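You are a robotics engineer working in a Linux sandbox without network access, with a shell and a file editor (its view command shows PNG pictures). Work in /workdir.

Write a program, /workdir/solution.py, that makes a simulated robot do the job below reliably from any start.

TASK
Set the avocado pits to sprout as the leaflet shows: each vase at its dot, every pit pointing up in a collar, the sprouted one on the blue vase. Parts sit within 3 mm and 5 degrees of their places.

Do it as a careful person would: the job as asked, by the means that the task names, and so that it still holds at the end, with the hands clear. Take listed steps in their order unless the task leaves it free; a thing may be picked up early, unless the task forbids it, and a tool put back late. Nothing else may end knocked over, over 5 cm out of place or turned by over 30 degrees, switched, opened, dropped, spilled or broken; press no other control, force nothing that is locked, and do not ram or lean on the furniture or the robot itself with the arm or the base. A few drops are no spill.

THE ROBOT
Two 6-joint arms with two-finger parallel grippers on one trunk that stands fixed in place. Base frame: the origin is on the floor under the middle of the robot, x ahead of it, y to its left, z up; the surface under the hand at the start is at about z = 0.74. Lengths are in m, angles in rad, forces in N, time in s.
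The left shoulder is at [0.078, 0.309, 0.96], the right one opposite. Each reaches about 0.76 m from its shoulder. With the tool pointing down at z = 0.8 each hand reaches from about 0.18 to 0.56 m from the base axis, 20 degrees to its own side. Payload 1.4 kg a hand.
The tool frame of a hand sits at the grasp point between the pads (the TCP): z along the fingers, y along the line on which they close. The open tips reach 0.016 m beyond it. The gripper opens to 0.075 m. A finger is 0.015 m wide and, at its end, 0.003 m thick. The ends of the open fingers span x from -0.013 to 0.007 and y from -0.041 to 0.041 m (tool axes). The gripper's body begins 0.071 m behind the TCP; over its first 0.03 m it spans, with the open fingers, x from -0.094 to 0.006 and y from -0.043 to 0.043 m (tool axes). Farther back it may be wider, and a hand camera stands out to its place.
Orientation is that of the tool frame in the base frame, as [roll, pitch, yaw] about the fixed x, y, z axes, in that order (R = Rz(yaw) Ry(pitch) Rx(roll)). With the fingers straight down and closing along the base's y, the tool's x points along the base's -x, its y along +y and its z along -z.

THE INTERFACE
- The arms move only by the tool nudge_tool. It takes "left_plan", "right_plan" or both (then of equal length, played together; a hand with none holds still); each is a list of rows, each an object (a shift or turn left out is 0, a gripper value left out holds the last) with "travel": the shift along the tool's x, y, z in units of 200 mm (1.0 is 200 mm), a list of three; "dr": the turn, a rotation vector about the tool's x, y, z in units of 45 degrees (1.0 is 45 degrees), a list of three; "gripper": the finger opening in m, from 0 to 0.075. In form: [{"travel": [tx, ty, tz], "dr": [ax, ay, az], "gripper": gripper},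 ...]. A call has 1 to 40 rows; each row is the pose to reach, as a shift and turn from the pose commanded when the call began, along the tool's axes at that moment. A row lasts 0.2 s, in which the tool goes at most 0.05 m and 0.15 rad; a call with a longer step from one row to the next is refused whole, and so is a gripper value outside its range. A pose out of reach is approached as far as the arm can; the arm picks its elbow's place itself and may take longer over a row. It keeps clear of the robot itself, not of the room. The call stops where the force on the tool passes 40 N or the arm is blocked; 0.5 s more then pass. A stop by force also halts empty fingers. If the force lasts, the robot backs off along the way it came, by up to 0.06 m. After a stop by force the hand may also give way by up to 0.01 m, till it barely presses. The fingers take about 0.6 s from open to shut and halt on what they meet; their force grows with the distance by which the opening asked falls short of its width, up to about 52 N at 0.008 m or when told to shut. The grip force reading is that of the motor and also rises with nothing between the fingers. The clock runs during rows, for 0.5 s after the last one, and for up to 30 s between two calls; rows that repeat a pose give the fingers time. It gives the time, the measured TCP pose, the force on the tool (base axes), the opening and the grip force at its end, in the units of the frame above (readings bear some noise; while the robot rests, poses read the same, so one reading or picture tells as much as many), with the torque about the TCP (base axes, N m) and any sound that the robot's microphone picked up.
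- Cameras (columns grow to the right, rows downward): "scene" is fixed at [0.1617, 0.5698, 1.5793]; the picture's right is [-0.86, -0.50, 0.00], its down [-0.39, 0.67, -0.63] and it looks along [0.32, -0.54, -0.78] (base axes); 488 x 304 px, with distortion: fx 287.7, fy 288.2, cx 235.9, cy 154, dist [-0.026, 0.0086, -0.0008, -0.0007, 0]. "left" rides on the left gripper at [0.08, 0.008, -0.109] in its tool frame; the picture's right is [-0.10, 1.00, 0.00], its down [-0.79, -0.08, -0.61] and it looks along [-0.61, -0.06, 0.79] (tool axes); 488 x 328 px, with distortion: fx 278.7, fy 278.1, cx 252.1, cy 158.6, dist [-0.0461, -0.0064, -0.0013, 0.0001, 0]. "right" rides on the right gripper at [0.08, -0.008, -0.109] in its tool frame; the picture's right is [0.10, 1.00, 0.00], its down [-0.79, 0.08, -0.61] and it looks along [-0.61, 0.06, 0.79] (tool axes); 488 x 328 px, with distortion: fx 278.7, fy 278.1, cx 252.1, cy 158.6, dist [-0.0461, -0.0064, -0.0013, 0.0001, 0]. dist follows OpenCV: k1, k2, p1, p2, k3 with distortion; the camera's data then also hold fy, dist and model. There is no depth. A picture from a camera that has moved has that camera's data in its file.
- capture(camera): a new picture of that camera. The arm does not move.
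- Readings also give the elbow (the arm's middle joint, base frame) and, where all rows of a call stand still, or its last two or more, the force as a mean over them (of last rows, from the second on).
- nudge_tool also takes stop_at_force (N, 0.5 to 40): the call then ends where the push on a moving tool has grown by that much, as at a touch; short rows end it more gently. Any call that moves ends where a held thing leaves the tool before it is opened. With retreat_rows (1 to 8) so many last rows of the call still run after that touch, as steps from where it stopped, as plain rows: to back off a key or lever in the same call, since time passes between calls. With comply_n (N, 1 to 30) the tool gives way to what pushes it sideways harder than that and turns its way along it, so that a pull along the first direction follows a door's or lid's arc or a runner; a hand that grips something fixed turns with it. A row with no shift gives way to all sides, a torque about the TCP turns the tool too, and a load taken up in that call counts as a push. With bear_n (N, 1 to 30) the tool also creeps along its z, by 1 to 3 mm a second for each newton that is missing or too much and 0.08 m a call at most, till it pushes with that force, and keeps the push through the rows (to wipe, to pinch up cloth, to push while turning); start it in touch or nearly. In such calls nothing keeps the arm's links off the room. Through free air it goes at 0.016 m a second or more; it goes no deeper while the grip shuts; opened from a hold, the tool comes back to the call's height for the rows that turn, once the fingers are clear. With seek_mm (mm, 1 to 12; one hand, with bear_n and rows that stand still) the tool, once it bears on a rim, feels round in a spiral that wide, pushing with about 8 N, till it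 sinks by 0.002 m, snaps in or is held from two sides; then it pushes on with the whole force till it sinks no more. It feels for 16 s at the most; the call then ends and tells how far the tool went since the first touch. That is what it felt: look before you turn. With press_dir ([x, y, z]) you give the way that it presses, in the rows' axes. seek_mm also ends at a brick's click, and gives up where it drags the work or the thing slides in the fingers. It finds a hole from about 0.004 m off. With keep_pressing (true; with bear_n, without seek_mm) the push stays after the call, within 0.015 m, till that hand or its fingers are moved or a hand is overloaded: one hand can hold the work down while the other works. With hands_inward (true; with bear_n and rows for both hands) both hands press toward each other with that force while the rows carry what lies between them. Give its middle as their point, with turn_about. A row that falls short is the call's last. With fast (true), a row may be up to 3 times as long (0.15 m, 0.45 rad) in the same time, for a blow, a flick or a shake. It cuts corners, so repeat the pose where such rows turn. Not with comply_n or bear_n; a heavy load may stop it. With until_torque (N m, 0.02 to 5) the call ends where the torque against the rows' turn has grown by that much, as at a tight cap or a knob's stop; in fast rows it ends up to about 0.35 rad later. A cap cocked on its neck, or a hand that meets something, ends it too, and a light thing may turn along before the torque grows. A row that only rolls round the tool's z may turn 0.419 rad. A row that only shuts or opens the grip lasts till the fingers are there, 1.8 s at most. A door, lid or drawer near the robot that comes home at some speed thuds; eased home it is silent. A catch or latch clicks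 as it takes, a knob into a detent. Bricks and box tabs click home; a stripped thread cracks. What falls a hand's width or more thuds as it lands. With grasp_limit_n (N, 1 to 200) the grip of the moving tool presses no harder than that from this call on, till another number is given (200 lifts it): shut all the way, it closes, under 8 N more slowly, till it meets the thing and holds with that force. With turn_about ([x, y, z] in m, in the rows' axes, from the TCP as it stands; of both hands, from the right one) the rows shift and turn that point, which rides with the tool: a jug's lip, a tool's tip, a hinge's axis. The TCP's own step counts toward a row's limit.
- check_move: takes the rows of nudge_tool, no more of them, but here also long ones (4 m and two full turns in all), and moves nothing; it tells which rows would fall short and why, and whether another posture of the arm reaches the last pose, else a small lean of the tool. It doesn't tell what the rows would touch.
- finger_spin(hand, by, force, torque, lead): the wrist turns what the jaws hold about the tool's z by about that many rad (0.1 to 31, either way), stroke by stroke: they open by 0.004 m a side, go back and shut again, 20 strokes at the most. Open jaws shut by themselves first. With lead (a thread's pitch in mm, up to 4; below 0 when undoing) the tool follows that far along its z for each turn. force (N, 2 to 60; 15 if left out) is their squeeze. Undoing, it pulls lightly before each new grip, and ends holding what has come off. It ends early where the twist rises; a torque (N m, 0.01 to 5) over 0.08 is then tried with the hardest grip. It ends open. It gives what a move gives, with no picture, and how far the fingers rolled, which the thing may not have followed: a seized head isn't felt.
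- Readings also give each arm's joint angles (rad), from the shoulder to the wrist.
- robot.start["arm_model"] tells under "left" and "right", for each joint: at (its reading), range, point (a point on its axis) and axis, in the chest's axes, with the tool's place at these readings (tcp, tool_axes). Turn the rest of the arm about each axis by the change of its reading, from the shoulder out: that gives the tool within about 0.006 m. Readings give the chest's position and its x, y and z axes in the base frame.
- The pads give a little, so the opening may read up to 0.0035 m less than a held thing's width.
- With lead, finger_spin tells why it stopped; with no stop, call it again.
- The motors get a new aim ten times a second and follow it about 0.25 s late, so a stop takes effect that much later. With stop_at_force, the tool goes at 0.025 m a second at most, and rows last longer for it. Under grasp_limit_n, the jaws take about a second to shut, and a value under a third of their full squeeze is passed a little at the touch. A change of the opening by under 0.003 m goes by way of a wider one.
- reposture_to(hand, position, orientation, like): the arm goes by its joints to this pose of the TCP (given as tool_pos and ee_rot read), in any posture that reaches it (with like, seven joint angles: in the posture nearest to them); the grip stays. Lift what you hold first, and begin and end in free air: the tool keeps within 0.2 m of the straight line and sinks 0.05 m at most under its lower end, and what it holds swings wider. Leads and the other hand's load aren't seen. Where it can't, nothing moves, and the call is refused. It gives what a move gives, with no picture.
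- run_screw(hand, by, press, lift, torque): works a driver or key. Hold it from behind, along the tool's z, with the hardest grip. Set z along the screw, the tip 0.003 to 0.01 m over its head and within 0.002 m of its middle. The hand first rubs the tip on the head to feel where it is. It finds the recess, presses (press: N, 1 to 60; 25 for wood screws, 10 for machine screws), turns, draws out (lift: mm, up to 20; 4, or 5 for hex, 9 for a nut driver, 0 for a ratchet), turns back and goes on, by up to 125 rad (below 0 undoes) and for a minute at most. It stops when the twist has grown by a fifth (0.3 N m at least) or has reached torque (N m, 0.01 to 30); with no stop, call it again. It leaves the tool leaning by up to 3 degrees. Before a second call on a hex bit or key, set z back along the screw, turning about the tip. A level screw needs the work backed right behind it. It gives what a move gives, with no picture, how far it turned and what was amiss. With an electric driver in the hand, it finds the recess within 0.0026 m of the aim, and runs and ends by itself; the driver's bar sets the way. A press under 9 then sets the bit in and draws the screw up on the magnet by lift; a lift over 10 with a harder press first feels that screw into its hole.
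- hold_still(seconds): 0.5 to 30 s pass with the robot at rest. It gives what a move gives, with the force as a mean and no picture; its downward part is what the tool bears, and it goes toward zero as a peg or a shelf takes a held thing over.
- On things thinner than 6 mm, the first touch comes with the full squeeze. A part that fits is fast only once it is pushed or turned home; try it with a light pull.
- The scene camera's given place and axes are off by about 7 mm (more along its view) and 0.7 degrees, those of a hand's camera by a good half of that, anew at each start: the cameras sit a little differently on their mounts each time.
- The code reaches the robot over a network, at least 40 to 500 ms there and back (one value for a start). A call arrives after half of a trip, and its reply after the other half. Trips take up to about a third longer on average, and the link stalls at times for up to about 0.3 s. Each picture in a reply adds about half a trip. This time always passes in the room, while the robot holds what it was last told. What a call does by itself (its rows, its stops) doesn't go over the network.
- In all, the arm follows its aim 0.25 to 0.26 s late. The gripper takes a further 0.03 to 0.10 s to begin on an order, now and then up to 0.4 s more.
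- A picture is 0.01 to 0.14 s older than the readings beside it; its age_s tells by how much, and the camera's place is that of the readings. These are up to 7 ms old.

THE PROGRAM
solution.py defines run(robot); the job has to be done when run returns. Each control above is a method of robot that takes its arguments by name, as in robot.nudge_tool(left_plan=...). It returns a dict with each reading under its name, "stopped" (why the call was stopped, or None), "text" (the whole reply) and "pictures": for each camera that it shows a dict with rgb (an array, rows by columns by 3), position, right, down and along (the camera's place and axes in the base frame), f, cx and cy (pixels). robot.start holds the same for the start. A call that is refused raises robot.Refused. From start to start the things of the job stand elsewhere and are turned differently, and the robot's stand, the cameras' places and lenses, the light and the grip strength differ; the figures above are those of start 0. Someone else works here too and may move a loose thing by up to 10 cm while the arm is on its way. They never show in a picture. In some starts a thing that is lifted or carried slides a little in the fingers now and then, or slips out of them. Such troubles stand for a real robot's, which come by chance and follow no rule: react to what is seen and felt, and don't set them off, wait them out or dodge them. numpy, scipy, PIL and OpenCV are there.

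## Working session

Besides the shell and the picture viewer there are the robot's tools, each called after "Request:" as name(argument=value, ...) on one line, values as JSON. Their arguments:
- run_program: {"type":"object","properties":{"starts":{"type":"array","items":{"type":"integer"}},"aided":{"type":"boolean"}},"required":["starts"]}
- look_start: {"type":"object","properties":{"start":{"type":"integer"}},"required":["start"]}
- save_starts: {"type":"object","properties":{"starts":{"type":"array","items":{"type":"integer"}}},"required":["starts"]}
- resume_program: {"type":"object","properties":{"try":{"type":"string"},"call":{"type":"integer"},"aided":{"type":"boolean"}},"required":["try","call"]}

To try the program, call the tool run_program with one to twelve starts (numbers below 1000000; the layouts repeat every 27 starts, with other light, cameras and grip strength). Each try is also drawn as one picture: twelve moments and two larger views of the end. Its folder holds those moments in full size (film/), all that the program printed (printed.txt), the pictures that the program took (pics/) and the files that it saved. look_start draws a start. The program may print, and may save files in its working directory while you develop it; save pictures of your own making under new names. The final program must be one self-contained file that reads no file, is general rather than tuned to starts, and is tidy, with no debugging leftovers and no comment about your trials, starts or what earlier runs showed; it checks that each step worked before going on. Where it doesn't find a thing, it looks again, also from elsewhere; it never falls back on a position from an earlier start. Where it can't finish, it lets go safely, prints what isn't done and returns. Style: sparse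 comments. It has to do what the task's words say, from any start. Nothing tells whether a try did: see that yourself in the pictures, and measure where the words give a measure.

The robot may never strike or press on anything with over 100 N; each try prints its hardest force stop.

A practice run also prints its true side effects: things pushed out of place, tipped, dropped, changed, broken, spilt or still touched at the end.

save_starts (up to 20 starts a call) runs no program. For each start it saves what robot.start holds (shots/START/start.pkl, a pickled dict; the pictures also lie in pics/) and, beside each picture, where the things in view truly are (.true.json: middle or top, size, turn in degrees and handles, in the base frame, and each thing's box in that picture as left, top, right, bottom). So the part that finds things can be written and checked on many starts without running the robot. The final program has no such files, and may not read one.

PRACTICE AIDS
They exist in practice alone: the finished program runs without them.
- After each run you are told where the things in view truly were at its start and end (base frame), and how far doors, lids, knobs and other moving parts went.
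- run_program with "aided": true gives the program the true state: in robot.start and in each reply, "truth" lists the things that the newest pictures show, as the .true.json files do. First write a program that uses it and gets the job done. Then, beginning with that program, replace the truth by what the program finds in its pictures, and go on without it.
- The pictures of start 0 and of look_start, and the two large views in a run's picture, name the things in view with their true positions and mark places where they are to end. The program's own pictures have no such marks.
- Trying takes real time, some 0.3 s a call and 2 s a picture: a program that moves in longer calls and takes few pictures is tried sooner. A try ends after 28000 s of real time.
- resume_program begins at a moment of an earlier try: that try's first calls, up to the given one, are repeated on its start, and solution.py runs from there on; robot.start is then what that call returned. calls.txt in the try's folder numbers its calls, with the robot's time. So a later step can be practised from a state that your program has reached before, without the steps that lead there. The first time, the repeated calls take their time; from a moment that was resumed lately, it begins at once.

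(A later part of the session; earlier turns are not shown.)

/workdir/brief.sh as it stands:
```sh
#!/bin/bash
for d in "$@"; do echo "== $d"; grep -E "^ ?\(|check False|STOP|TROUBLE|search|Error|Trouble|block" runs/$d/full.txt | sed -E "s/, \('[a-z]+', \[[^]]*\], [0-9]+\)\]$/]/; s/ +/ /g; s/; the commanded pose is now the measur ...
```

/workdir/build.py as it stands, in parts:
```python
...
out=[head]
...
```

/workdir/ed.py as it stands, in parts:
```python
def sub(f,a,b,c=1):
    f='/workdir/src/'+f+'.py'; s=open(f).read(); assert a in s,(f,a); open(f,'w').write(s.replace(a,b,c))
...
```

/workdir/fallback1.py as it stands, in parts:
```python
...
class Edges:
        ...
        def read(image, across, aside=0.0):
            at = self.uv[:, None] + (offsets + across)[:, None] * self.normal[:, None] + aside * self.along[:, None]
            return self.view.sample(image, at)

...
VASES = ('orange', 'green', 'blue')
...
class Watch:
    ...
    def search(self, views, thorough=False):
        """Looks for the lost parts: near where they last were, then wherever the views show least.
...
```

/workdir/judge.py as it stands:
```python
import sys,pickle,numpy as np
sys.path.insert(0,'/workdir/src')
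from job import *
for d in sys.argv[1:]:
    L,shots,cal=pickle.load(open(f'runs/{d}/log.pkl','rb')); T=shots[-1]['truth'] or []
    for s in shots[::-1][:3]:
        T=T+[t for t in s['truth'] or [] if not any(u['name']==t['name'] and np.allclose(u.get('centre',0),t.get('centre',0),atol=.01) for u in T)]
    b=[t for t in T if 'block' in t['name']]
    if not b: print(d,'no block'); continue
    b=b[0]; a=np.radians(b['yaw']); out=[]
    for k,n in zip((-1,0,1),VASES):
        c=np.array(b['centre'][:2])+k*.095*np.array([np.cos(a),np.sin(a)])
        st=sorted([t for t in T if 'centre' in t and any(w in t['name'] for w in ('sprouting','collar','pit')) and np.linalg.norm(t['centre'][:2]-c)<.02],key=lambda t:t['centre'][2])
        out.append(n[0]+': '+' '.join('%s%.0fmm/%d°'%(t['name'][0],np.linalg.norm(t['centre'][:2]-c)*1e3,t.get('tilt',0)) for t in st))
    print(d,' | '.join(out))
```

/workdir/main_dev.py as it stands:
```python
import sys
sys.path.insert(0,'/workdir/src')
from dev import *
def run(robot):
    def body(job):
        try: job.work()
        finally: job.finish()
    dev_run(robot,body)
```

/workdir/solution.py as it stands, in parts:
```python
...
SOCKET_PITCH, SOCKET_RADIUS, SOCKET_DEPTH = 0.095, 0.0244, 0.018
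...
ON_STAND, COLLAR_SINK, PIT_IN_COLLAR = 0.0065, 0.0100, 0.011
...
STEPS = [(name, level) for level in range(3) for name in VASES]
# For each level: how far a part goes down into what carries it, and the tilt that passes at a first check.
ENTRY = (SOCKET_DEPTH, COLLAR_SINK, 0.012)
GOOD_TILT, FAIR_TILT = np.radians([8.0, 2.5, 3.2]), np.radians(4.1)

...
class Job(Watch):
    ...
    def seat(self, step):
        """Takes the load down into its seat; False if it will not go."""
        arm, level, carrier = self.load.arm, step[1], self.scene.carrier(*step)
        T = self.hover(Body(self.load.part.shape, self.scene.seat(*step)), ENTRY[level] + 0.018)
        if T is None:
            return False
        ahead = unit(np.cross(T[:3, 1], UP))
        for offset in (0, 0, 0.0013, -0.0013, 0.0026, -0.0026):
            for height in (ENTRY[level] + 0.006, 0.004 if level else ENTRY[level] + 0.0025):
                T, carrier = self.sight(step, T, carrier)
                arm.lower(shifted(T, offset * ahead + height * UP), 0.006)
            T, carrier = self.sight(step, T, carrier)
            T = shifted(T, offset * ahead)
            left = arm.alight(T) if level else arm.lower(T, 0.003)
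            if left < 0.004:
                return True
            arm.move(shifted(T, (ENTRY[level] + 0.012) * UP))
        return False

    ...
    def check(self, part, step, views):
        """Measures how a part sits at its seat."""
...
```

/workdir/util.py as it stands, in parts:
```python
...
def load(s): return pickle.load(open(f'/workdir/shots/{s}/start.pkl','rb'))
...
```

View /workdir/runs/027_start1/film.png

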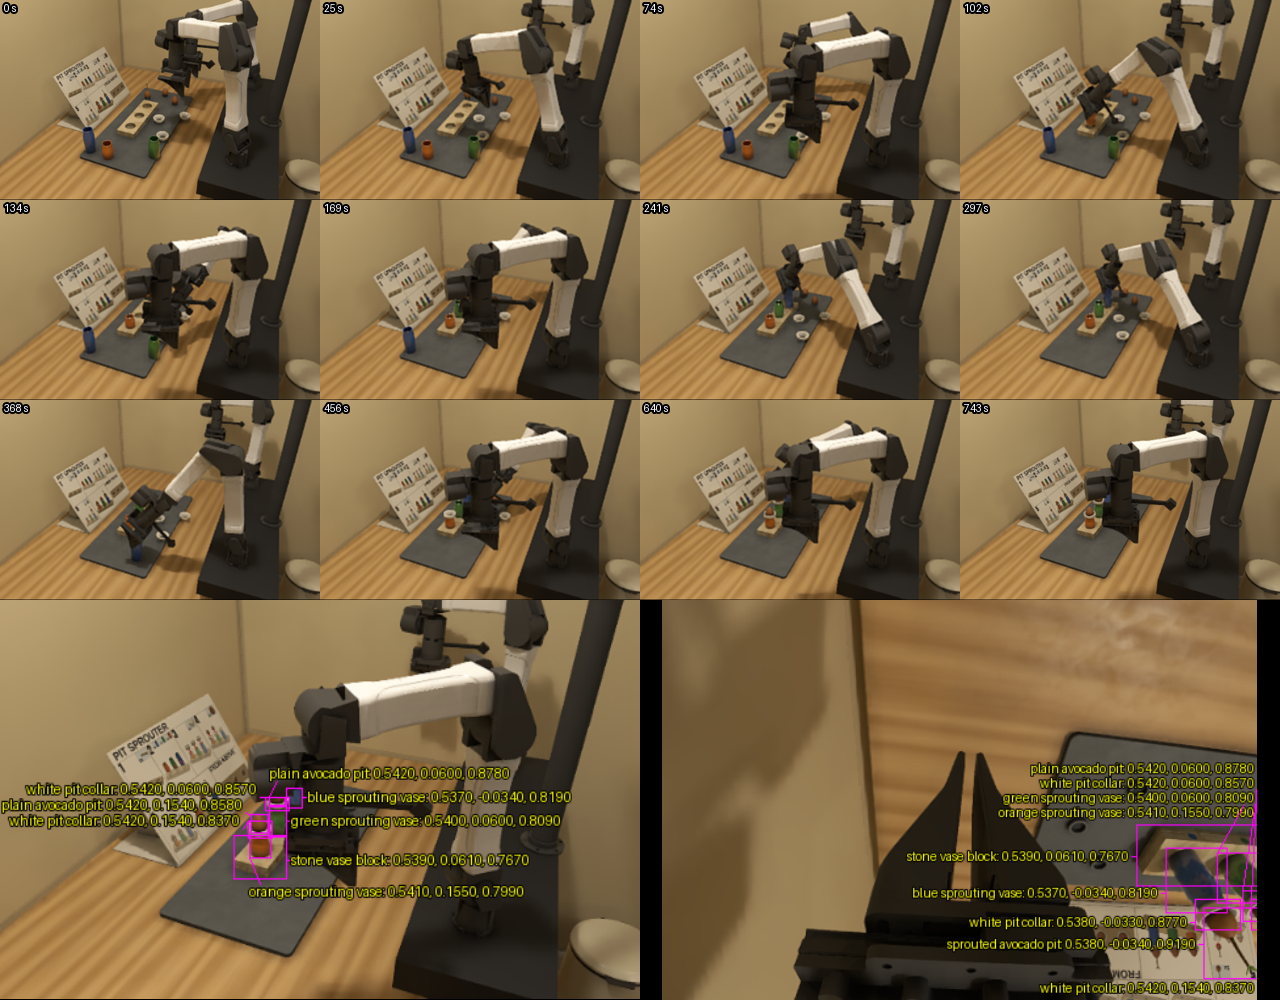

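```bash
cd /workdir; cat > t12.py <<'E'
import sys,pickle,numpy as np
sys.path.insert(0,'/workdir/src')
from job import *
np.set_printoptions(precision=1,suppress=True,linewidth=200)
A={0:[],1:[],2:[]}
for d in sys.argv[1:]:
    L,shots,cal=pickle.load(open(f'{d}/log.pkl','rb')); T=shots[-1]['truth'] or []
    for s in shots[::-1][:3]:
        T=T+[t for t in s['truth'] or [] if not any(u['name']==t['name'] and np.allclose(u.get('centre',0),t.get('centre',0),atol=.01) for u in T)]
    b=[t for t in T if 'block' in t['name']]
    if not b: continue
    b=b[0]; a=np.radians(b['yaw']); out=[]
    for k,n in zip((-1,0,1),VASES):
        c=np.array(b['centre'][:2])+k*.095*np.array([np.cos(a),np.sin(a)])
        st=sorted([t for t in T if 'centre' in t and any(w in t['name'] for w in ('sprouting','collar','pit')) and np.linalg.norm(t['centre'][:2]-c)<.02],key=lambda t:t['centre'][2])
        P=[c]+[np.array(t['centre'][:2]) for t in st]
        for i in range(len(st)):
            if len(st)==3: A[i].append((P[i+1]-P[i])*1e3)
        out.append(' '.join(str((P[i+1]-P[i])*1e3) for i in range(len(st))))
    print(d[5:],' | '.join(out))
print(T[0])
for i in A: print(i,np.mean(A[i],0),np.std(A[i],0))
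E
python t12.py runs/025* runs/026*; cat src/parts.py
```

```text
025_start0 [-1.1  0.5] | [1. 1.] | [ 1.1 -0.5] [1. 0.] [-1.  0.]
025_start24 [ 1.3 -0.1] [ 1. -1.] [0. 0.] | [1. 0.] [1. 0.] [0. 0.] | [-0.3  1.1] [1. 0.] [ 0. -1.]
025_start3 [ 0.9 -0.3] [-2.  0.] [1. 0.] | [-1.  0.] [0. 1.] [0. 0.] | [-0.9  0.3] [1. 1.] [ 0. -1.]
026_start0 [-1.1  1.5] [1. 0.] [0. 0.] | [1. 1.] [-2.  0.] [0. 0.] | [1.1 0.5] [-1.  1.] [0. 0.]
026_start16 [ 1.5 -0.6] [ 1. -1.] [0. 0.] | [1. 0.] [1. 0.] [0. 0.] | [ 0.5 -1.4] [0. 1.] [-1.  0.]
026_start19 [0.8 0.1] [0. 0.] [0. 0.] | [0. 1.] [1. 0.] [0. 0.] | [1.2 0.9] [1. 0.] [ 2. -1.]
026_start20 [1. 1.] [1. 0.] [0. 0.] | [1. 0.] [ 0. -1.] [0. 0.] | [-1.  1.] [1. 1.] [1. 0.]
026_start5 [0. 0.] [0. 0.] [0. 0.] | [1. 1.] [1. 0.] [1. 0.] | [1. 0.] [0. 0.] [0. 1.]
026_start6 [1. 0.] [0. 0.] [0. 0.] | [0. 0.] [1. 1.] [0. 0.] | [0. 0.] [1. 0.] [0. 0.]
{'name': 'stone vase block', 'centre': [0.555, 0.044, 0.767], 'size': [0.29, 0.084, 0.03], 'yaw': -90.0, 'tilt': 0, 'foot_top_z': [0.752, 0.782]}
0 [0.5 0.3] [0.8 0.6]
1 [0.4 0.1] [0.9 0.6]
2 [ 0.1 -0.1] [0.6 0.4]
from shapes import *


def upright(axis):
    """A rotation whose z is the axis."""
    return rot(np.cross(UP, axis) * angle(UP, axis) / max(np.hypot(*axis[:2]), 1e-9) if axis[2] > -0.99999 else
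               [np.pi, 0, 0])


class Shape:
    """A body of revolution. Profiles are (radius, height over the foot) in mm: up the outside, down the inside.

    rings are the creases that show as edges: radius, height, and the shade toward the outside (see Edges).
    """
    CELL, PAD = 0.0005, 0.03

    def __init__(self, kind, tint, outside, inside=(), rings=(), extra=()):
        self.kind, self.tint = kind, tint
        self.outside = np.array(outside, float) / 1000
        self.radius, self.height = self.outside.max(0)
        self.rings = [(r / 1000, z / 1000, shade) for r, z, shade in rings]
        self.profile = np.array([*outside, *extra, *inside], float) / 1000
        self.top = self.profile[:, 1].max()
        self.body = self.distance_table(np.array([*outside, *inside], float) / 1000)
        self.table = self.distance_table(self.profile) if len(extra) else self.body
        flat = np.c_[self.outside[:, 0], 0 * self.outside[:, 0], self.outside[:, 1]]
        P = polyline(flat, 0.0002)[0][:, ::2]
        self.curve = gaussian_filter1d(P, 1.2, axis=0, mode='nearest')
        slope = unit(np.gradient(gaussian_filter1d(P, 6.0 if kind == 'pit' else 1.5, axis=0, mode='nearest'), axis=0))
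        self.normals = np.c_[slope[:, 1], -slope[:, 0]]
        self.skin = np.vstack([circle(max(int(r / 0.0012), 6))[0] * r + z * UP for r, z in
                               [*self.outside[1:-1:3 if kind == 'pit' else 1], *P[::45], *np.array(extra).reshape(-1, 2) / 1000]])

    def distance_table(self, profile):
        ring = np.vstack([profile, profile[::-1] * [-1, 1]])
        mask = np.zeros(np.round(np.array([self.top + 2 * self.PAD, 4 * self.PAD]) / self.CELL * 4).astype(int), np.uint8)
        cv2.fillPoly(mask, [np.round((ring + [2 * self.PAD, self.PAD]) / self.CELL * 4).astype(np.int32)], 1)
        field = np.where(mask, 1 - distance_transform_edt(mask), distance_transform_edt(1 - mask)) * self.CELL / 4
        return field[::4, mask.shape[1] // 2::4].astype(np.float32)

    def distance(self, r, z, table):
        i, j = (z + self.PAD) / self.CELL, r / self.CELL
        a, b = np.clip(i, 0, table.shape[0] - 1), np.minimum(j, table.shape[1] - 1)
        near = table[(a + 0.5).astype(int), (b + 0.5).astype(int)]
        return near + 0.9 * self.CELL * np.hypot(i - a, j - b)

    def outline(self, eye, spacing):
        """Points, tangents, outward directions, shades and tints of the edges seen from an eye, in the shape's frame."""
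        (r, z), (nr, nz) = self.curve.T, self.normals.T
        reach, turn = max(np.hypot(*eye[:2]), 1e-6), rz(np.arctan2(eye[1], eye[0]))
        cos = (nr * r - nz * (eye[2] - z)) / (np.maximum(nr, 1e-6) * reach)
        out = []
        live = (np.minimum(cos[:-1], cos[1:]) < 1) & (np.maximum(cos[:-1], cos[1:]) > -1)
        for run in np.split(np.arange(len(live)), np.flatnonzero(np.diff(live)) + 1):
            if not live[run[0]]:
                continue
            k = np.arange(run[0], run[-1] + 2)
            phi = np.arccos(np.clip(cos[k], -1, 1))
            length = np.append(0, np.cumsum(np.sqrt(np.diff(r[k]) ** 2 + np.diff(z[k]) ** 2 + (r[k][1:] * np.diff(phi)) ** 2)))
            at = np.arange(spacing / 2, length[-1], spacing)
            a, R, Z, NR, NZ = [np.interp(at, length, v) for v in (phi, r[k], z[k], nr[k], nz[k])]
            for c, s in ((np.cos(a), np.sin(a)), (np.cos(a), -np.sin(a))):
                P, outward = np.c_[R * c, R * s, Z] @ turn.T, np.c_[NR * c, NR * s, NZ] @ turn.T
                out.append((P, unit(np.cross(outward, eye - P)), outward, np.zeros(len(P)), np.full(len(P), 0.6)))
        rim = np.vstack([np.ones((1, 3))] + [o[0] for o in out])
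        for R, Z, shade in self.rings:
            radial, tangent = circle(int(2 * np.pi * R / spacing))
            P = radial * R + Z * UP
            fresh = np.linalg.norm(P[:, None] - rim, axis=2).min(1) > 0.7 * spacing
            out.append((P[fresh], tangent[fresh], radial[fresh], np.full(fresh.sum(), shade), np.zeros(fresh.sum())))
        return [np.concatenate(column) for column in zip(*out)]


class Body:
    """A shape at a place: T has its origin at the foot and its z along the axis."""

    def __init__(self, shape, T):
        self.shape, self.T = shape, T

    foot = property(lambda self: self.T[:3, 3])
    axis = property(lambda self: self.T[:3, 2])
    centre = property(lambda self: self.foot + self.axis * self.shape.height / 2)
    bound = property(lambda self: np.hypot(self.shape.radius, self.shape.top - self.shape.height / 2))
    tilt = property(lambda self: angle(self.axis, UP))

    def moved(self, T):
        return Body(self.shape, T @ self.T)

    def distance(self, P, bare=False):
        d = P - self.foot
        z = d @ self.axis
        r = np.sqrt(np.maximum(np.einsum('...i,...i->...', d, d) - z * z, 0))
        return self.shape.distance(r, z, self.shape.body if bare else self.shape.table)

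    def unhidden(self, P, eye):
        past = P[:, None] + unit(eye - P)[:, None] * np.arange(0.002, self.shape.height + 0.02, 0.002)[:, None]
        return self.distance(past, True).min(1) > -0.0006

    def edges(self, view, others=()):
        eye, R = view.C[:3, 3], self.T[:3, :3]
        spacing = np.linalg.norm(eye - self.centre) / (130 if self.shape.kind == 'pit' else 70)
        X, tangent, outward, shade, tint = self.shape.outline(apply(inv(self.T), eye), spacing)
        P = apply(self.T, X)
        free = view.shows(P) & self.unhidden(P, eye)
        free[free] = in_sight(P[free], eye, others, 0.001)
        # The glaze mirrors the table along a vase's flanks, which blurs them and makes them seem thinner.
        flank = (self.shape.kind == 'vase') & (X[:, 2] < self.shape.height - 0.008)
        P = apply(self.T, X - 0.0003 * flank[:, None] * outward)
        return Edges(view, P[free], tangent[free] @ R.T, outward[free] @ R.T, shade[free], tint[free],
                     view.colour(self.shape.tint), np.where(flank, 2.0, 1.0)[free])

    def showing(self, view, others=()):
        """The share of the near side that the view can see, and how much of that has the right colour."""
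        eye, P = view.C[:3, 3], apply(self.T, self.shape.skin)
        P = P[self.distance(P + 0.004 * unit(eye - P), True) > 0.001]
        P = P[self.unhidden(P, eye) & (self.distance(P, True) < 0.001)]
        seen = P[view.shows(P)]
        seen = seen[in_sight(seen, eye, others, 0.001)]
        if len(seen) < 3:
            return 0.0, 0.0
        return len(seen) / len(P), float(view.sample(view.colour(self.shape.tint), view.project(seen)).mean())


def vase_shape(tint, h):
    lip = h - 0.6
    outside = [(0, 0), (22.5, 0), (23.5, 1), (23.5, h - 27), (21.2, h - 18), (19.5, h - 10), (19.7, lip), (16.5, lip)]
    return Shape('vase', tint, outside, [(16.5, h - 10), (20.5, h - 27), (20.5, 4), (0, 4)],
                 [(19.7, lip, 0), (16.5, lip, 1)])


def pit_shape(extra=()):
    c = np.cos(np.linspace(0, np.pi, 34))
    return Shape('pit', 'pit', np.c_[np.sqrt(1 - c * c) * np.polyval([1.35, -0.4, 3.77, 17.45], c), 22.25 * (1 - c)], extra=extra)


SHAPES = {
    'orange': vase_shape('orange', 70), 'green': vase_shape('green', 90), 'blue': vase_shape('blue', 110),
    'collar': Shape('collar', 'collar', [(0, 0), (14, 0), (14, 9), (27.2, 16), (27.2, 26), (23.4, 26)],
                    [(11.4, 14), (11.4, 0.2), (0, 0.2)], [(27.2, 26, 0), (23.4, 26, 0)]),
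    'pit': pit_shape(),
    'sprout': pit_shape([(3, 44.5), (5, 70), (13, 78), (13, 86), (0, 86)]),
}
STAND = Shape('stand', None, [(0, 0), (15.5, 0), (15.5, 10), (11.5, 10)], [(11.5, 0.2), (0, 0.2)])
```

```bash
cd /workdir; cat ed.py; python - <<'E'
from ed import *
sub('job',"""# For each level: how far a part goes down into what carries it, and the tilt that passes at a first check.
ENTRY = (SOCKET_DEPTH, COLLAR_SINK, 0.012)
""","""# For each level: how far a part goes down into what carries it, how much nearer its seat is than it looks from
# behind the load, and the tilt that passes at a first check.
ENTRY = (SOCKET_DEPTH, COLLAR_SINK, 0.012)
NEARER = (0.0004, 0.0007, 0.0)
""")
sub('job',"for offset in (0, 0, 0.0013, -0.0013, 0.0026, -0.0026):","for offset in np.array([0, 0, 0.0013, -0.0013, 0.0026, -0.0026]) - NEARER[level]:")
E
cp main_dev.py solution.py
```

```text
def sub(f,a,b,c=1):
    f='/workdir/src/'+f+'.py'; s=open(f).read(); assert a in s,(f,a); open(f,'w').write(s.replace(a,b,c))
def cut(f,a,b,new=''):
    f='/workdir/src/'+f+'.py'; s=open(f).read(); i=s.index(a); j=s.index(b,i) if b else len(s); open(f,'w').write(s[:i]+new+s[j:])
```

Request:
run_program(starts=[3,8,9,10,11,12,13,14], aided=true)

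```text
start 3: the program ran to its end; ended at 750 s after 496 calls; force stops 0; side effects: none; picture: runs/028_start3/film.png
truly, at the start (base frame, m): stone vase block middle [0.591, 0.084, 0.767], turned -101.0 degrees; orange sprouting vase middle [0.482, 0.449, 0.764], turned 7.0 degrees; white pit collar middle [0.384, 0.161, 0.765], turned 50.0 degrees; plain avocado pit middle [0.445, -0.16, 0.781], turned -90.0 degrees; green sprouting vase middle [0.501, 0.312, 0.797], turned 55.0 degrees; white pit collar middle [0.471, 0.043, 0.765], turned 169.0 degrees; plain avocado pit middle [0.525, -0.225, 0.781], turned -90.0 degrees; blue sprouting vase middle [0.757, 0.346, 0.764], turned -91.0 degrees; white pit collar middle [0.437, -0.078, 0.765], turned -143.0 degrees; sprouted avocado pit middle [0.606, -0.16, 0.801], turned -90.0 degrees; short slate board middle [0.525, 0.05, 0.751], turned -90.0 degrees
truly, at the end (base frame, m): stone vase block middle [0.591, 0.084, 0.767], turned -101.0 degrees; orange sprouting vase middle [0.61, 0.177, 0.799], turned -174.0 degrees; white pit collar middle [0.574, -0.009, 0.877], turned 20.0 degrees; plain avocado pit middle [0.61, 0.176, 0.858], turned -52.0 degrees; green sprouting vase middle [0.591, 0.085, 0.809], turned 35.0 degrees; white pit collar middle [0.61, 0.176, 0.837], turned -173.0 degrees; plain avocado pit middle [0.592, 0.085, 0.878], turned -65.0 degrees; blue sprouting vase middle [0.574, -0.01, 0.819], turned 169.0 degrees; white pit collar middle [0.592, 0.085, 0.857], turned -114.0 degrees; sprouted avocado pit middle [0.575, -0.009, 0.919], turned -71.0 degrees; red tape gun middle [0.374, 0.719, 0.769], turned 10.0 degrees
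truly, parts that move: brown carton right wall turns from 90 (shut) to 0 (open) degrees: 2 at the start, 2 to 2 on the way, 2 at the end
cpu 38 pics 122 done 111111111 trouble 0 [151]    track sprout [(98, 0.7, 0.75, 1.0)] [ 1.68 -0.18 -0

start 8: the program ran to its end; ended at 732 s after 517 calls; force stops 0; side effects: none; picture: runs/028_start8/film.png
truly, at the start (base frame, m): stone vase block middle [0.583, 0.16, 0.767], turned 95.0 degrees; orange sprouting vase middle [0.5, 0.418, 0.787], turned 92.0 degrees; white pit collar middle [0.359, 0.259, 0.759], turned 76.0 degrees; plain avocado pit middle [0.445, -0.11, 0.781], turned -90.0 degrees; green sprouting vase middle [0.44, 0.295, 0.797], turned -90.0 degrees; white pit collar middle [0.354, 0.14, 0.759], turned 151.0 degrees; plain avocado pit middle [0.525, -0.175, 0.781], turned -90.0 degrees; blue sprouting vase middle [0.621, 0.522, 0.764], turned 5.0 degrees; white pit collar middle [0.459, -0.001, 0.765], turned 141.0 degrees; sprouted avocado pit middle [0.606, -0.11, 0.801], turned -90.0 degrees; short slate board middle [0.525, 0.1, 0.751], turned -90.0 degrees
truly, at the end (base frame, m): stone vase block middle [0.583, 0.16, 0.767], turned 95.0 degrees; orange sprouting vase middle [0.591, 0.065, 0.799], turned 47.0 degrees; white pit collar middle [0.575, 0.255, 0.877], turned 179.0 degrees; plain avocado pit middle [0.59, 0.064, 0.858], turned -66.0 degrees; green sprouting vase middle [0.583, 0.161, 0.809], turned -104.0 degrees; white pit collar middle [0.584, 0.16, 0.857], turned 36.0 degrees; plain avocado pit middle [0.584, 0.16, 0.878], turned -81.0 degrees; blue sprouting vase middle [0.575, 0.256, 0.819], turned -145.0 degrees; white pit collar middle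 [0.59, 0.064, 0.837], turned 157.0 degrees; sprouted avocado pit middle [0.576, 0.256, 0.919], turned -54.0 degrees; red tape gun middle [0.374, 0.769, 0.769], turned 10.0 degrees
cpu 49 pics 140 done 111111111 trouble 0 [183]    track sprout [(89, 0.76, 0.75, 3.7)] [0.53 0.15 0.7

start 9: the program ran to its end; ended at 725 s after 432 calls; force stops 0; side effects: none; picture: runs/028_start9/film.png
truly, at the start (base frame, m): stone vase block middle [0.566, -0.029, 0.767], turned -66.0 degrees; orange sprouting vase middle [0.491, 0.271, 0.787], turned -122.0 degrees; white pit collar middle [0.334, 0.027, 0.753], turned 126.0 degrees; plain avocado pit middle [0.428, -0.208, 0.781], turned -92.0 degrees; green sprouting vase middle [0.405, 0.216, 0.797], turned 99.0 degrees; white pit collar middle [0.424, 0.003, 0.765], turned -92.0 degrees; plain avocado pit middle [0.506, -0.275, 0.781], turned -92.0 degrees; blue sprouting vase middle [0.626, 0.232, 0.807], turned 142.0 degrees; white pit collar middle [0.369, -0.118, 0.765], turned 27.0 degrees; sprouted avocado pit middle [0.589, -0.212, 0.801], turned -92.0 degrees; short slate board middle [0.514, 0.0, 0.751], turned -92.0 degrees
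truly, at the end (base frame, m): stone vase block middle [0.566, -0.029, 0.767], turned -66.0 degrees; orange sprouting vase middle [0.528, 0.058, 0.799], turned -159.0 degrees; white pit collar middle [0.605, -0.117, 0.877], turned 115.0 degrees; plain avocado pit middle [0.567, -0.03, 0.878], turned -75.0 degrees; green sprouting vase middle [0.567, -0.03, 0.809], turned 66.0 degrees; white pit collar middle [0.527, 0.057, 0.837], turned -79.0 degrees; plain avocado pit middle [0.527, 0.057, 0.858], turned -75.0 degrees; blue sprouting vase middle [0.605, -0.117, 0.819], turned 110.0 degrees; white pit collar middle [0.567, -0.03, 0.857], turned 44.0 degrees; sprouted avocado pit middle [0.606, -0.117, 0.919], turned -87.0 degrees
cpu 30 pics 107 done 111111111 trouble 0 [124]    track sprout [(80, 0.72, 0.7, 0.6)] [1.67 0.08 1.1

start 10: the program ran to its end; ended at 858 s after 418 calls; force stops 0; side effects: none; picture: runs/028_start10/film.png
truly, at the start (base frame, m): stone vase block middle [0.625, 0.095, 0.767], turned -85.0 degrees; orange sprouting vase middle [0.525, 0.32, 0.787], turned -90.0 degrees; white pit collar middle [0.461, 0.088, 0.765], turned -171.0 degrees; plain avocado pit middle [0.445, -0.16, 0.781], turned -90.0 degrees; green sprouting vase middle [0.481, 0.251, 0.797], turned -166.0 degrees; white pit collar middle [0.356, 0.041, 0.759], turned 23.0 degrees; plain avocado pit middle [0.525, -0.225, 0.781], turned -90.0 degrees; blue sprouting vase middle [0.653, 0.354, 0.807], turned 103.0 degrees; white pit collar middle [0.45, -0.089, 0.765], turned -80.0 degrees; sprouted avocado pit middle [0.606, -0.16, 0.801], turned -90.0 degrees; short slate board middle [0.525, 0.05, 0.751], turned -90.0 degrees
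truly, at the end (base frame, m): stone vase block middle [0.625, 0.095, 0.767], turned -85.0 degrees; orange sprouting vase middle [0.618, 0.189, 0.799], turned -55.0 degrees; white pit collar middle [0.618, 0.189, 0.837], turned -153.0 degrees; plain avocado pit middle [0.618, 0.189, 0.858], turned -50.0 degrees; green sprouting vase middle [0.625, 0.095, 0.809], turned -176.0 degrees; white pit collar middle [0.634, 0.0, 0.877], turned -113.0 degrees; plain avocado pit middle [0.625, 0.095, 0.878], turned -51.0 degrees; blue sprouting vase middle [0.633, 0.0, 0.819], turned 77.0 degrees; white pit collar middle [0.625, 0.095, 0.857], turned -61.0 degrees; sprouted avocado pit middle [0.635, 0.0, 0.919], turned -75.0 degrees; red tape gun middle [0.374, 0.719, 0.769], turned 10.0 degrees
cpu 37 pics 115 done 111111111 trouble 0 [145]  check True [ 2.13 -0.63 57.26] [1.9  1.86 1.67] [('pl

start 11: the program ran to its end; ended at 1470 s after 707 calls; force stops 0; side effects: none; picture: runs/028_start11/film.png
truly, at the start (base frame, m): stone vase block middle [0.543, 0.121, 0.767], turned -95.0 degrees; orange sprouting vase middle [0.486, 0.352, 0.787], turned 172.0 degrees; white pit collar middle [0.374, 0.179, 0.765], turned 88.0 degrees; plain avocado pit middle [0.423, -0.164, 0.781], turned -92.0 degrees; green sprouting vase middle [0.373, 0.293, 0.797], turned 9.0 degrees; white pit collar middle [0.338, 0.016, 0.754], turned 136.0 degrees; plain avocado pit middle [0.501, -0.231, 0.781], turned -92.0 degrees; blue sprouting vase middle [0.557, 0.4, 0.795], turned 108.0 degrees; white pit collar middle [0.424, -0.004, 0.765], turned 69.0 degrees; sprouted avocado pit middle [0.583, -0.168, 0.801], turned -92.0 degrees; short slate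 board middle [0.508, 0.044, 0.751], turned -92.0 degrees
truly, at the end (base frame, m): stone vase block middle [0.543, 0.121, 0.767], turned -95.0 degrees; orange sprouting vase middle [0.551, 0.217, 0.799], turned 164.0 degrees; white pit collar middle [0.551, 0.218, 0.837], turned 100.0 degrees; plain avocado pit middle [0.551, 0.218, 0.858], turned -28.0 degrees; green sprouting vase middle [0.543, 0.122, 0.809], turned -47.0 degrees; white pit collar middle [0.534, 0.026, 0.877], turned 116.0 degrees; plain avocado pit middle [0.543, 0.121, 0.878], turned -70.0 degrees; blue sprouting vase middle [0.535, 0.027, 0.819], turned 68.0 degrees; white pit collar middle [0.543, 0.121, 0.857], turned 84.0 degrees; sprouted avocado pit middle [0.534, 0.027, 0.919], turned -69.0 degrees
truly, parts that move: brown carton right top flap turns from 90 (shut) to 0 (open) degrees: -0 at the start, -0 to -0 on the way, -0 at the end
cpu 56 pics 202 done 111111111 trouble 3 [263]    track sprout [(61, 0.87, 0.71, 1.7)] [-0.03  0.25

start 12: the program ran to its end; ended at 659 s after 441 calls; force stops 0; side effects: none; picture: runs/028_start12/film.png
truly, at the start (base frame, m): stone vase block middle [0.578, 0.115, 0.767], turned -106.0 degrees; orange sprouting vase middle [0.509, 0.348, 0.787], turned 160.0 degrees; white pit collar middle [0.397, 0.202, 0.765], turned 47.0 degrees; plain avocado pit middle [0.445, -0.16, 0.781], turned -90.0 degrees; green sprouting vase middle [0.382, 0.293, 0.797], turned 135.0 degrees; white pit collar middle [0.403, 0.078, 0.765], turned -139.0 degrees; plain avocado pit middle [0.526, -0.225, 0.781], turned -90.0 degrees; blue sprouting vase middle [0.589, 0.368, 0.807], turned -44.0 degrees; white pit collar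 middle [0.343, -0.076, 0.753], turned -10.0 degrees; sprouted avocado pit middle [0.606, -0.16, 0.801], turned -90.0 degrees; red tape gun middle [0.374, 0.719, 0.769], turned 10.0 degrees
truly, at the end (base frame, m): stone vase block middle [0.578, 0.115, 0.767], turned -106.0 degrees; orange sprouting vase middle [0.603, 0.207, 0.799], turned 151.0 degrees; white pit collar middle [0.553, 0.024, 0.877], turned 15.0 degrees; plain avocado pit middle [0.604, 0.207, 0.858], turned -58.0 degrees; green sprouting vase middle [0.579, 0.115, 0.809], turned 117.0 degrees; white pit collar middle [0.604, 0.207, 0.837], turned -113.0 degrees; plain avocado pit middle [0.58, 0.115, 0.878], turned -62.0 degrees; blue sprouting vase middle [0.552, 0.024, 0.819], turned -82.0 degrees; white pit collar middle [0.58, 0.115, 0.857], turned 8.0 degrees; sprouted avocado pit middle [0.553, 0.025, 0.919], turned -69.0 degrees; red tape gun middle [0.374, 0.719, 0.769], turned 10.0 degrees
cpu 24 pics 106 done 111111111 trouble 0 [134]    track sprout [(76, 0.86, 0.68, 1.8)] [ 0.35 -0.15

start 13: the program ran to its end; ended at 1342 s after 775 calls; force stops 0; side effects: none; picture: runs/028_start13/film.png
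truly, at the start (base frame, m): stone vase block middle [0.63, -0.002, 0.767], turned 110.0 degrees; orange sprouting vase middle [0.521, 0.289, 0.787], turned 86.0 degrees; white pit collar middle [0.496, 0.107, 0.765], turned 103.0 degrees; plain avocado pit middle [0.495, -0.21, 0.781], turned -90.0 degrees; green sprouting vase middle [0.452, 0.196, 0.797], turned -150.0 degrees; white pit collar middle [0.388, 0.034, 0.753], turned -54.0 degrees; plain avocado pit middle [0.576, -0.275, 0.781], turned -90.0 degrees; blue sprouting vase middle [0.683, 0.261, 0.807], turned 171.0 degrees; white pit collar middle [0.389, -0.124, 0.753], turned 4.0 degrees; sprouted avocado pit middle [0.656, -0.21, 0.801], turned -90.0 degrees; red tape gun middle [0.424, 0.669, 0.769], turned 10.0 degrees
truly, at the end (base frame, m): stone vase block middle [0.63, -0.002, 0.767], turned 110.0 degrees; orange sprouting vase middle [0.663, -0.091, 0.799], turned 52.0 degrees; white pit collar middle [0.664, -0.091, 0.837], turned 84.0 degrees; plain avocado pit middle [0.664, -0.091, 0.858], turned -83.0 degrees; green sprouting vase middle [0.631, -0.001, 0.809], turned -176.0 degrees; white pit collar middle [0.631, -0.001, 0.857], turned -42.0 degrees; plain avocado pit middle [0.631, -0.001, 0.878], turned -151.0 degrees; blue sprouting vase middle [0.599, 0.088, 0.819], turned 130.0 degrees; white pit collar middle [0.6, 0.087, 0.877], turned 24.0 degrees; sprouted avocado pit middle [0.6, 0.088, 0.919], turned -6.0 degrees; red tape gun middle [0.424, 0.669, 0.769], turned 10.0 degrees
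cpu 55 pics 209 done 111111111 trouble 3 [256]    track sprout [(109, 0.78, 0.72, 1.0)] [-0.68 -0.01

start 14: the program ran to its end; ended at 777 s after 454 calls; force stops 0; side effects: none; picture: runs/028_start14/film.png
truly, at the start (base frame, m): stone vase block middle [0.558, -0.018, 0.767], turned 96.0 degrees; orange sprouting vase middle [0.525, 0.27, 0.787], turned -90.0 degrees; white pit collar middle [0.343, 0.138, 0.753], turned 67.0 degrees; plain avocado pit middle [0.445, -0.21, 0.781], turned -90.0 degrees; green sprouting vase middle [0.469, 0.203, 0.797], turned -168.0 degrees; white pit collar middle [0.435, 0.033, 0.765], turned 47.0 degrees; plain avocado pit middle [0.525, -0.275, 0.781], turned -90.0 degrees; blue sprouting vase middle [0.579, 0.365, 0.795], turned -153.0 degrees; white pit collar middle [0.42, -0.093, 0.765], turned 169.0 degrees; sprouted avocado pit middle [0.606, -0.21, 0.801], turned -90.0 degrees; red tape gun middle [0.374, 0.669, 0.769], turned 10.0 degrees; brown carton right wall middle [0.3, 0.84, 0.744], turned to 2.0 degrees (shut 90.0, open 0.0); brown carton right bottom flap middle [0.215, 0.84, 0.744], turned to -0.0 degrees (shut 90.0, open 0.0)
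truly, at the end (base frame, m): stone vase block middle [0.558, -0.018, 0.767], turned 96.0 degrees; orange sprouting vase middle [0.568, -0.113, 0.799], turned -96.0 degrees; white pit collar middle [0.549, 0.077, 0.877], turned 74.0 degrees; plain avocado pit middle [0.558, -0.019, 0.878], turned -102.0 degrees; green sprouting vase middle [0.558, -0.018, 0.809], turned 169.0 degrees; white pit collar middle [0.558, -0.019, 0.857], turned 63.0 degrees; plain avocado pit middle [0.567, -0.113, 0.858], turned -15.0 degrees; blue sprouting vase middle [0.548, 0.077, 0.819], turned 178.0 degrees; white pit collar middle [0.567, -0.113, 0.837], turned 161.0 degrees; sprouted avocado pit middle [0.549, 0.077, 0.919], turned -68.0 degrees; red tape gun middle [0.374, 0.669, 0.769], turned 10.0 degrees
truly, parts that move: brown carton right wall turns from 90 (shut) to 0 (open) degrees: 2 at the start, 2 to 2 on the way, 2 at the end; brown carton right bottom flap turns from 90 (shut) to 0 (open) degrees: -0 at the start, -0 to -0 on the way, -0 at the end
cpu 32 pics 120 done 111111111 trouble 1 [137]    track sprout [(53, 0.87, 0.73, 1.7)] [0.85 1.82 0.6
```

```bash
cd /workdir; python judge.py $(cd runs; ls -d 028*); python t12.py runs/028* | tail -3; ./brief.sh 028_start11 028_start13 028_start14
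```

```text
028_start10 o: o1mm/0° w1mm/0° p1mm/1° | g: g0mm/0° w0mm/0° p0mm/2° | b: b0mm/0° w1mm/0° s2mm/2°
028_start11 o: o1mm/0° w2mm/0° p2mm/1° | g: g1mm/0° w0mm/0° p0mm/2° | b: b1mm/0° w1mm/0° s1mm/2°
028_start12 o: o1mm/0° w1mm/0° p1mm/2° | g: g1mm/0° w2mm/0° p2mm/1° | b: b0mm/0° w1mm/0° s2mm/1°
028_start13 o: o1mm/0° w2mm/0° p2mm/1° | g: g1mm/0° w1mm/0° p1mm/2° | b: b2mm/0° w3mm/0° s3mm/1°
028_start14 o: o1mm/0° w1mm/0° p1mm/1° | g: g0mm/0° w1mm/0° p1mm/1° | b: b1mm/0° w1mm/0° s1mm/2°
028_start3 o: o1mm/0° w2mm/0° p2mm/1° | g: g1mm/0° w1mm/0° p1mm/1° | b: b1mm/0° w1mm/0° s2mm/2°
028_start8 o: o0mm/0° w2mm/0° p2mm/1° | g: g1mm/0° w1mm/0° p1mm/2° | b: b1mm/0° w0mm/0° s2mm/3°
028_start9 o: o1mm/0° w1mm/0° p1mm/0° | g: g1mm/0° w1mm/0° p1mm/1° | b: b1mm/0° w1mm/0° s2mm/2°
0 [0.3 0.2] [0.6 0.7]
1 [ 0.2 -0.3] [0.7 0.6]
2 [0.2 0.2] [0.4 0.4]
== 028_start11
 (orange, 0) orange left 0.3 h 0.037 lean 40 t 96
 (green, 0) green left 0.3 h 0.057 lean 30 t 141
 (green, 0) green left 0.3 h 0.057 lean 40 t 259
 (blue, 0) blue left 0.3 h 0.077 lean 40 t 357
 (orange, 1) collar left 0.1 h 0.021 lean 25 t 411
 (green, 1) collar left 0.1 h 0.021 lean 25 t 464
 STOP row 7 (left hand): the held thing left the tool [0. 0.1 0.8] 0.0336 
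 TROUBLE the lift was stopped
 (green, 1) collar left 0.1 h 0.021 lean 25 t 550
 (blue, 1) collar left 0.3 h 0.021 lean 30 t 618
 (orange, 2) pit left 0.9 h 0.021 lean 40 t 666
 (green, 2) pit right 3.0 h 0.021 lean 50 t 742
 STOP row 7 (right hand): the held thing left the tool [-1.3 -0.2 1.3] 0.0156 
 TROUBLE the lift was stopped
 (green, 2) pit right 6.5 h 0.021 lean 60 stopover t 860
 (green, 2) pit left 1.1 h 0.021 lean 33 t 928
 STOP row 7 (left hand): the held thing left the tool [ 2.6 -2.3 -0.2] 0.0146 
 TROUBLE the lift was stopped
 (green, 2) pit right 12.1 h 0.021 lean 32 stopover t 1047
 (green, 2) pit left 8.7 h 0.021 lean 50 stopover t 1114
 (green, 2) pit left 1.0 h 0.021 lean 35 t 1196
 (blue, 2) sprout right 2.4 h 0.021 lean 45 t 1279
[247] check False [ 4.24 -2.37 57.09] [0.3 0.78 0.46] [(plain, [0.552, 0.217, 0.858], 5)]
 (orange, 2) pit left 1.5 h 0.021 lean 25 t 1388
== 028_start13
 (orange, 0) orange left 2.0 h 0.037 lean 60 t 80
 (green, 0) green right 0.3 h 0.057 lean 50 t 128
 (blue, 0) blue left 0.3 h 0.077 lean 45 t 188
 (blue, 0) blue left 0.3 h 0.077 lean 40 t 281
 (orange, 1) collar right 0.3 h 0.021 lean 45 t 342
 (green, 1) collar left 0.5 h 0.021 lean 45 t 400
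 (blue, 1) collar left 0.1 h 0.021 lean 40 t 463
 (orange, 2) pit right 1.3 h 0.021 lean 45 t 503
[123] check False [ 3.16 0.89 57.21] [ 0.47 0.42 -0.63] [(plain, [0.664, -0.091, 0.858], 3)]
 (orange, 2) pit right 4.3 h 0.021 lean 47 t 566
 (green, 2) pit right 3.0 h 0.021 lean 50 t 610
 STOP row 7 (right hand): the held thing left the tool [ 0.5 -0.2 -0.5] 0.0168 
 TROUBLE the lift was stopped
 (green, 2) sprout right 0.1 h 0.021 lean 55 stopover t 694
[155] STOP row 13 (right hand): the held thing left the tool [-1.7 -0.8 0.4] 0.0239 
 TROUBLE the right arm found no free way
 (green, 2) pit right 12.7 h 0.021 lean 27 stopover t 779
 (green, 2) pit right 8.5 h 0.021 lean 33 stopover t 846
 (green, 2) pit right 3.0 h 0.021 lean 40 t 904
[192] check False [ 3.11 5.49 56.95] [-1.62 -2.88 -1.99] [(plain, [0.631, -0.001, 0.878], 8)]
 (green, 2) pit right 7.9 h 0.021 lean 49 t 968
 STOP row 7 (right hand): the held thing left the tool [0.4 1.5 0.6] 0.0145 
 TROUBLE the lift was stopped
[210] check False [-3.87 13.1 55.65] [ 2.42 -4.31 0.49] [(plain, [0.631, 0.0, 0.878], 14)]
 (green, 2) pit left 3.8 h 0.021 lean 58 t 1049
 (blue, 2) sprout right 8.3 h 0.021 lean 52 stopover t 1108
 (blue, 2) sprout left 2.4 h 0.021 lean 51 t 1178
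[240] check False [ 4.1 -2.5 57.1] [0.33 0.22 0.62] [(white, [0.599, 0.088, 0.877], 0)]
 (blue, 2) sprout left 3.1 h 0.021 lean 40 t 1254
== 028_start14
 (orange, 0) orange left 0.4 h 0.037 lean 50 t 84
 (green, 0) green left 0.3 h 0.057 lean 40 t 132
 (blue, 0) blue left 0.3 h 0.077 lean 40 t 177
 (orange, 1) collar right 0.1 h 0.021 lean 25 t 238
 (green, 1) collar right 0.1 h 0.021 lean 40 t 298
[48] search [collar] [0.42 0.03 0.77]
 (green, 1) collar left 0.1 h 0.021 lean 40 t 324
 (blue, 1) collar left 0.2 h 0.021 lean 30 t 401
 (orange, 2) pit right 1.0 h 0.021 lean 40 t 444
 (green, 2) pit right 1.0 h 0.021 lean 40 t 508
[91] check False [ 3.81 2.82 57.1 ] [-1.19 -0.61 -1.18] [(plain, [0.558, -0.018, 0.878], 5)]
 (green, 2) pit right 2.5 h 0.021 lean 35 t 561
 STOP row 7 (right hand): the held thing left the tool [-3.7 -2.4 -1.4] 0.017 
 TROUBLE the lift was stopped
[109] check False [10.73 9.39 55.5 ] [-3.13 -2.67 -0.55] [(plain, [0.559, -0.017, 0.878], 15)]
 (green, 2) pit right 2.9 h 0.021 lean 31 t 643
 (blue, 2) sprout right 2.4 h 0.021 lean 45 t 715
```

```bash
cd /workdir; grep -n -E "check|track pit|^ \(" runs/028_start11/full.txt | sed -n '14,200p' | cut -c1-220 | grep -A4 -E "\(orange|'orange', 2|247|24[0-9]\]" | head -60
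```

```text
321: ('orange', 2) pit left cost 0.9 h 0.021 lean 40 direct t 666
322:    track pit [(80, 0.85, 0.89, 2.4), (80, 0.85, 0.88, 0.9)] [ 0.73  0.81 -0.73]
323:[150]    track pit [(111, 0.8, 0.74, 2.0), (111, 0.8, 0.74, 1.0)] [-0.5  -0.01 -0.02]
343:    track pit [(168, 0.86, 0.84, 3.2)] [1.38 0.11 0.17]
344:[159]  check True [ 2.94 -1.25 57.21] [0.23 0.59 0.21] [('plain', [0.551, 0.217, 0.858], 3), ('white', [0.551, 0.217, 0.837], 0)]
--
481:[241]    track pit [(64, 0.76, 0.79, 2.1)] [-1.97  0.59  0.83]
483:[245]    track pit [(100, 0.89, 0.85, 4.9)] [ 0.55 -0.13  0.37]
484:[247]  check False [ 4.24 -2.37 57.09] [0.3  0.78 0.46] [('plain', [0.552, 0.217, 0.858], 5), ('white', [0.551, 0.217, 0.837], 0)]
486: ('orange', 2) pit left cost 1.5 h 0.021 lean 25 direct t 1388
487:    track pit [(78, 0.84, 0.87, 3.4), (78, 0.84, 0.86, 4.8)] [-0.66 -0.54  0.28]
488:[249]    track pit [(105, 0.78, 0.64, 4.7), (105, 0.77, 0.63, 4.8)] [-0.12  0.74 -0.48]
507:    track pit [(183, 0.86, 0.81, 1.1)] [1.23 1.3  0.24]
508:[258]  check True [-0.32  1.04 57.29] [1.36 0.89 0.24] [('plain', [0.551, 0.218, 0.858], 1), ('white', [0.551, 0.218, 0.837], 0)]
509:    track pit [(89, 0.8, 0.79, 1.3)] [-0.65 -0.23  0.77]
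510:[261]    track pit [(62, 0.74, 0.78, 2.4)] [-0.26  0.16  0.46]
```

```bash
cd /workdir; cat > t13.py <<'E'
import sys,re,numpy as np
R=[]
for d in sys.argv[1:]:
    for l in open(d+'/full.txt'):
        m=re.search(r"check (\w+) \[(.*?)\] \[(.*?)\] (.*)",l)
        if not m: continue
        ax=np.array(m[2].split(),float); L=eval(m[4]); L=[t for t in L if t[0] in('plain','sprouted')]
        if not L or ('plain' not in m[4][:12] and 'sprouted' not in m[4]): continue
        R.append((np.hypot(*ax[:2]),L[0][2],L[0][0]=='sprouted',m[1]=='True'))
R=np.array(R,float); R=R[R[:,0]<8]
for s in (0,1):
    r=R[R[:,2]==s]; print(len(r),'meas-true',np.mean(r[:,0]-r[:,1]).round(2),np.std(r[:,0]-r[:,1]).round(2))
    for t in range(9): print(t,np.sort(r[r[:,1]==t,0]).round(1))
E
python t13.py runs/025* runs/026* runs/028*
```

```text
50 meas-true -0.05 0.52
0 [0.3 0.5 0.9]
1 [0.2 0.3 0.5 0.6 0.6 0.7 0.7 0.7 0.8 0.8 0.8 0.9 0.9 1.  1.  1.  1.1 1.1
 1.2 1.3 1.6 1.7]
2 [1.3 1.5 1.7 1.7 1.8 2.  2.  2.2 2.3 2.9 3.5]
3 [2.1 3.  3.1 3.1 3.2 3.3]
4 [3.4]
5 [4.5 4.7 4.9 4.9 5.2 5.7]
6 []
7 []
8 [6.3]
25 meas-true -0.22 0.76
0 []
1 [0.1 0.1 0.2 0.5 0.5 0.7 1.1 1.6 3.3]
2 [0.4 0.7 1.1 1.7 1.8 1.8 1.8 1.9 2.4]
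3 [3.  3.  3.1]
4 [5.]
5 [4.3 4.4 4.8]
6 []
7 []
8 []
```

```bash
cd /workdir; cat > t14.py <<'E'
import sys,pickle,re,numpy as np
sys.path.insert(0,'/workdir/src')
from job import *
for d in sys.argv[1:]:
    L,shots,cal=pickle.load(open(f'{d}/log.pkl','rb')); S={}
    for i,s in enumerate(shots):
        for t in s['truth'] or []:
            if 'avocado' in t['name'] and round(t['centre'][2],3) in(.858,.878,.919,.918):
                S.setdefault((t['name'][0],round(t['centre'][2],2)),[]).append((i,t['tilt']))
    def rl(v):
        o=[v[0]]
        for x in v:
            if x[1]!=o[-1][1]: o.append(x)
        return ' '.join('%d@%d'%(b,a) for a,b in o)
    fin=[re.findall(r'([\d.]+)\)\] \[',l)[0] for l in open(d+'/full.txt').read().split('\n')[-6:] if 'track pit' in l or 'track sprout' in l]
    print(d[5:],len(shots),' | '.join(rl(v) for v in S.values()),'  fin',*fin)
E
python t14.py runs/026* runs/028*
```

```text
026_start0 136 1@72 2@113 | 2@81 1@97 2@113 | 2@131   fin 1.7 2.0 3.3 1.1
026_start16 90 1@67 2@81 | 1@76 | 3@85   fin 3.0 1.0 1.4 2.8
026_start19 99 3@67 4@85 | 3@76 2@81 3@85 | 3@84 4@85 3@94   fin 3.1 3.3 0.9 3.4
026_start20 111 1@72 | 5@88 3@97 | 2@106   fin 1.9 1.2 1.8 1.4
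026_start5 96 1@73 | 1@82 | 1@91   fin 1.6 1.1 2.2 1.7
026_start6 110 1@78 | 2@87 | 5@96 1@105   fin 0.5 3.3 1.1 1.6
028_start10 115 1@75 | 2@91 | 2@100   fin 0.9 4.5 2.6 2.2
028_start11 202 3@113 4@136 5@180 1@197 | 2@175 | 1@184 2@197   fin 1.1 1.3 2.4 1.7
028_start12 106 5@74 2@83 | 1@92 | 1@101   fin 0.5 1.8 1.7 1.8
028_start13 209 3@93 1@102 | 8@154 14@159 2@179 | 5@195 1@204   fin 0.7 1.9 1.7 1.0
028_start14 120 1@72 | 5@81 15@86 1@106 | 2@115   fin 1.8 0.6 3.9 1.7
028_start3 122 1@99 | 1@108 | 2@117   fin 0.4 0.6 3.4 1.0
028_start8 140 1@108 | 5@117 2@126 | 3@135   fin 3.0 0.2 0.6 3.7
028_start9 107 5@66 0@75 | 0@84 1@98 | 5@93 2@102   fin 1.8 1.5 0.7 0.6
```

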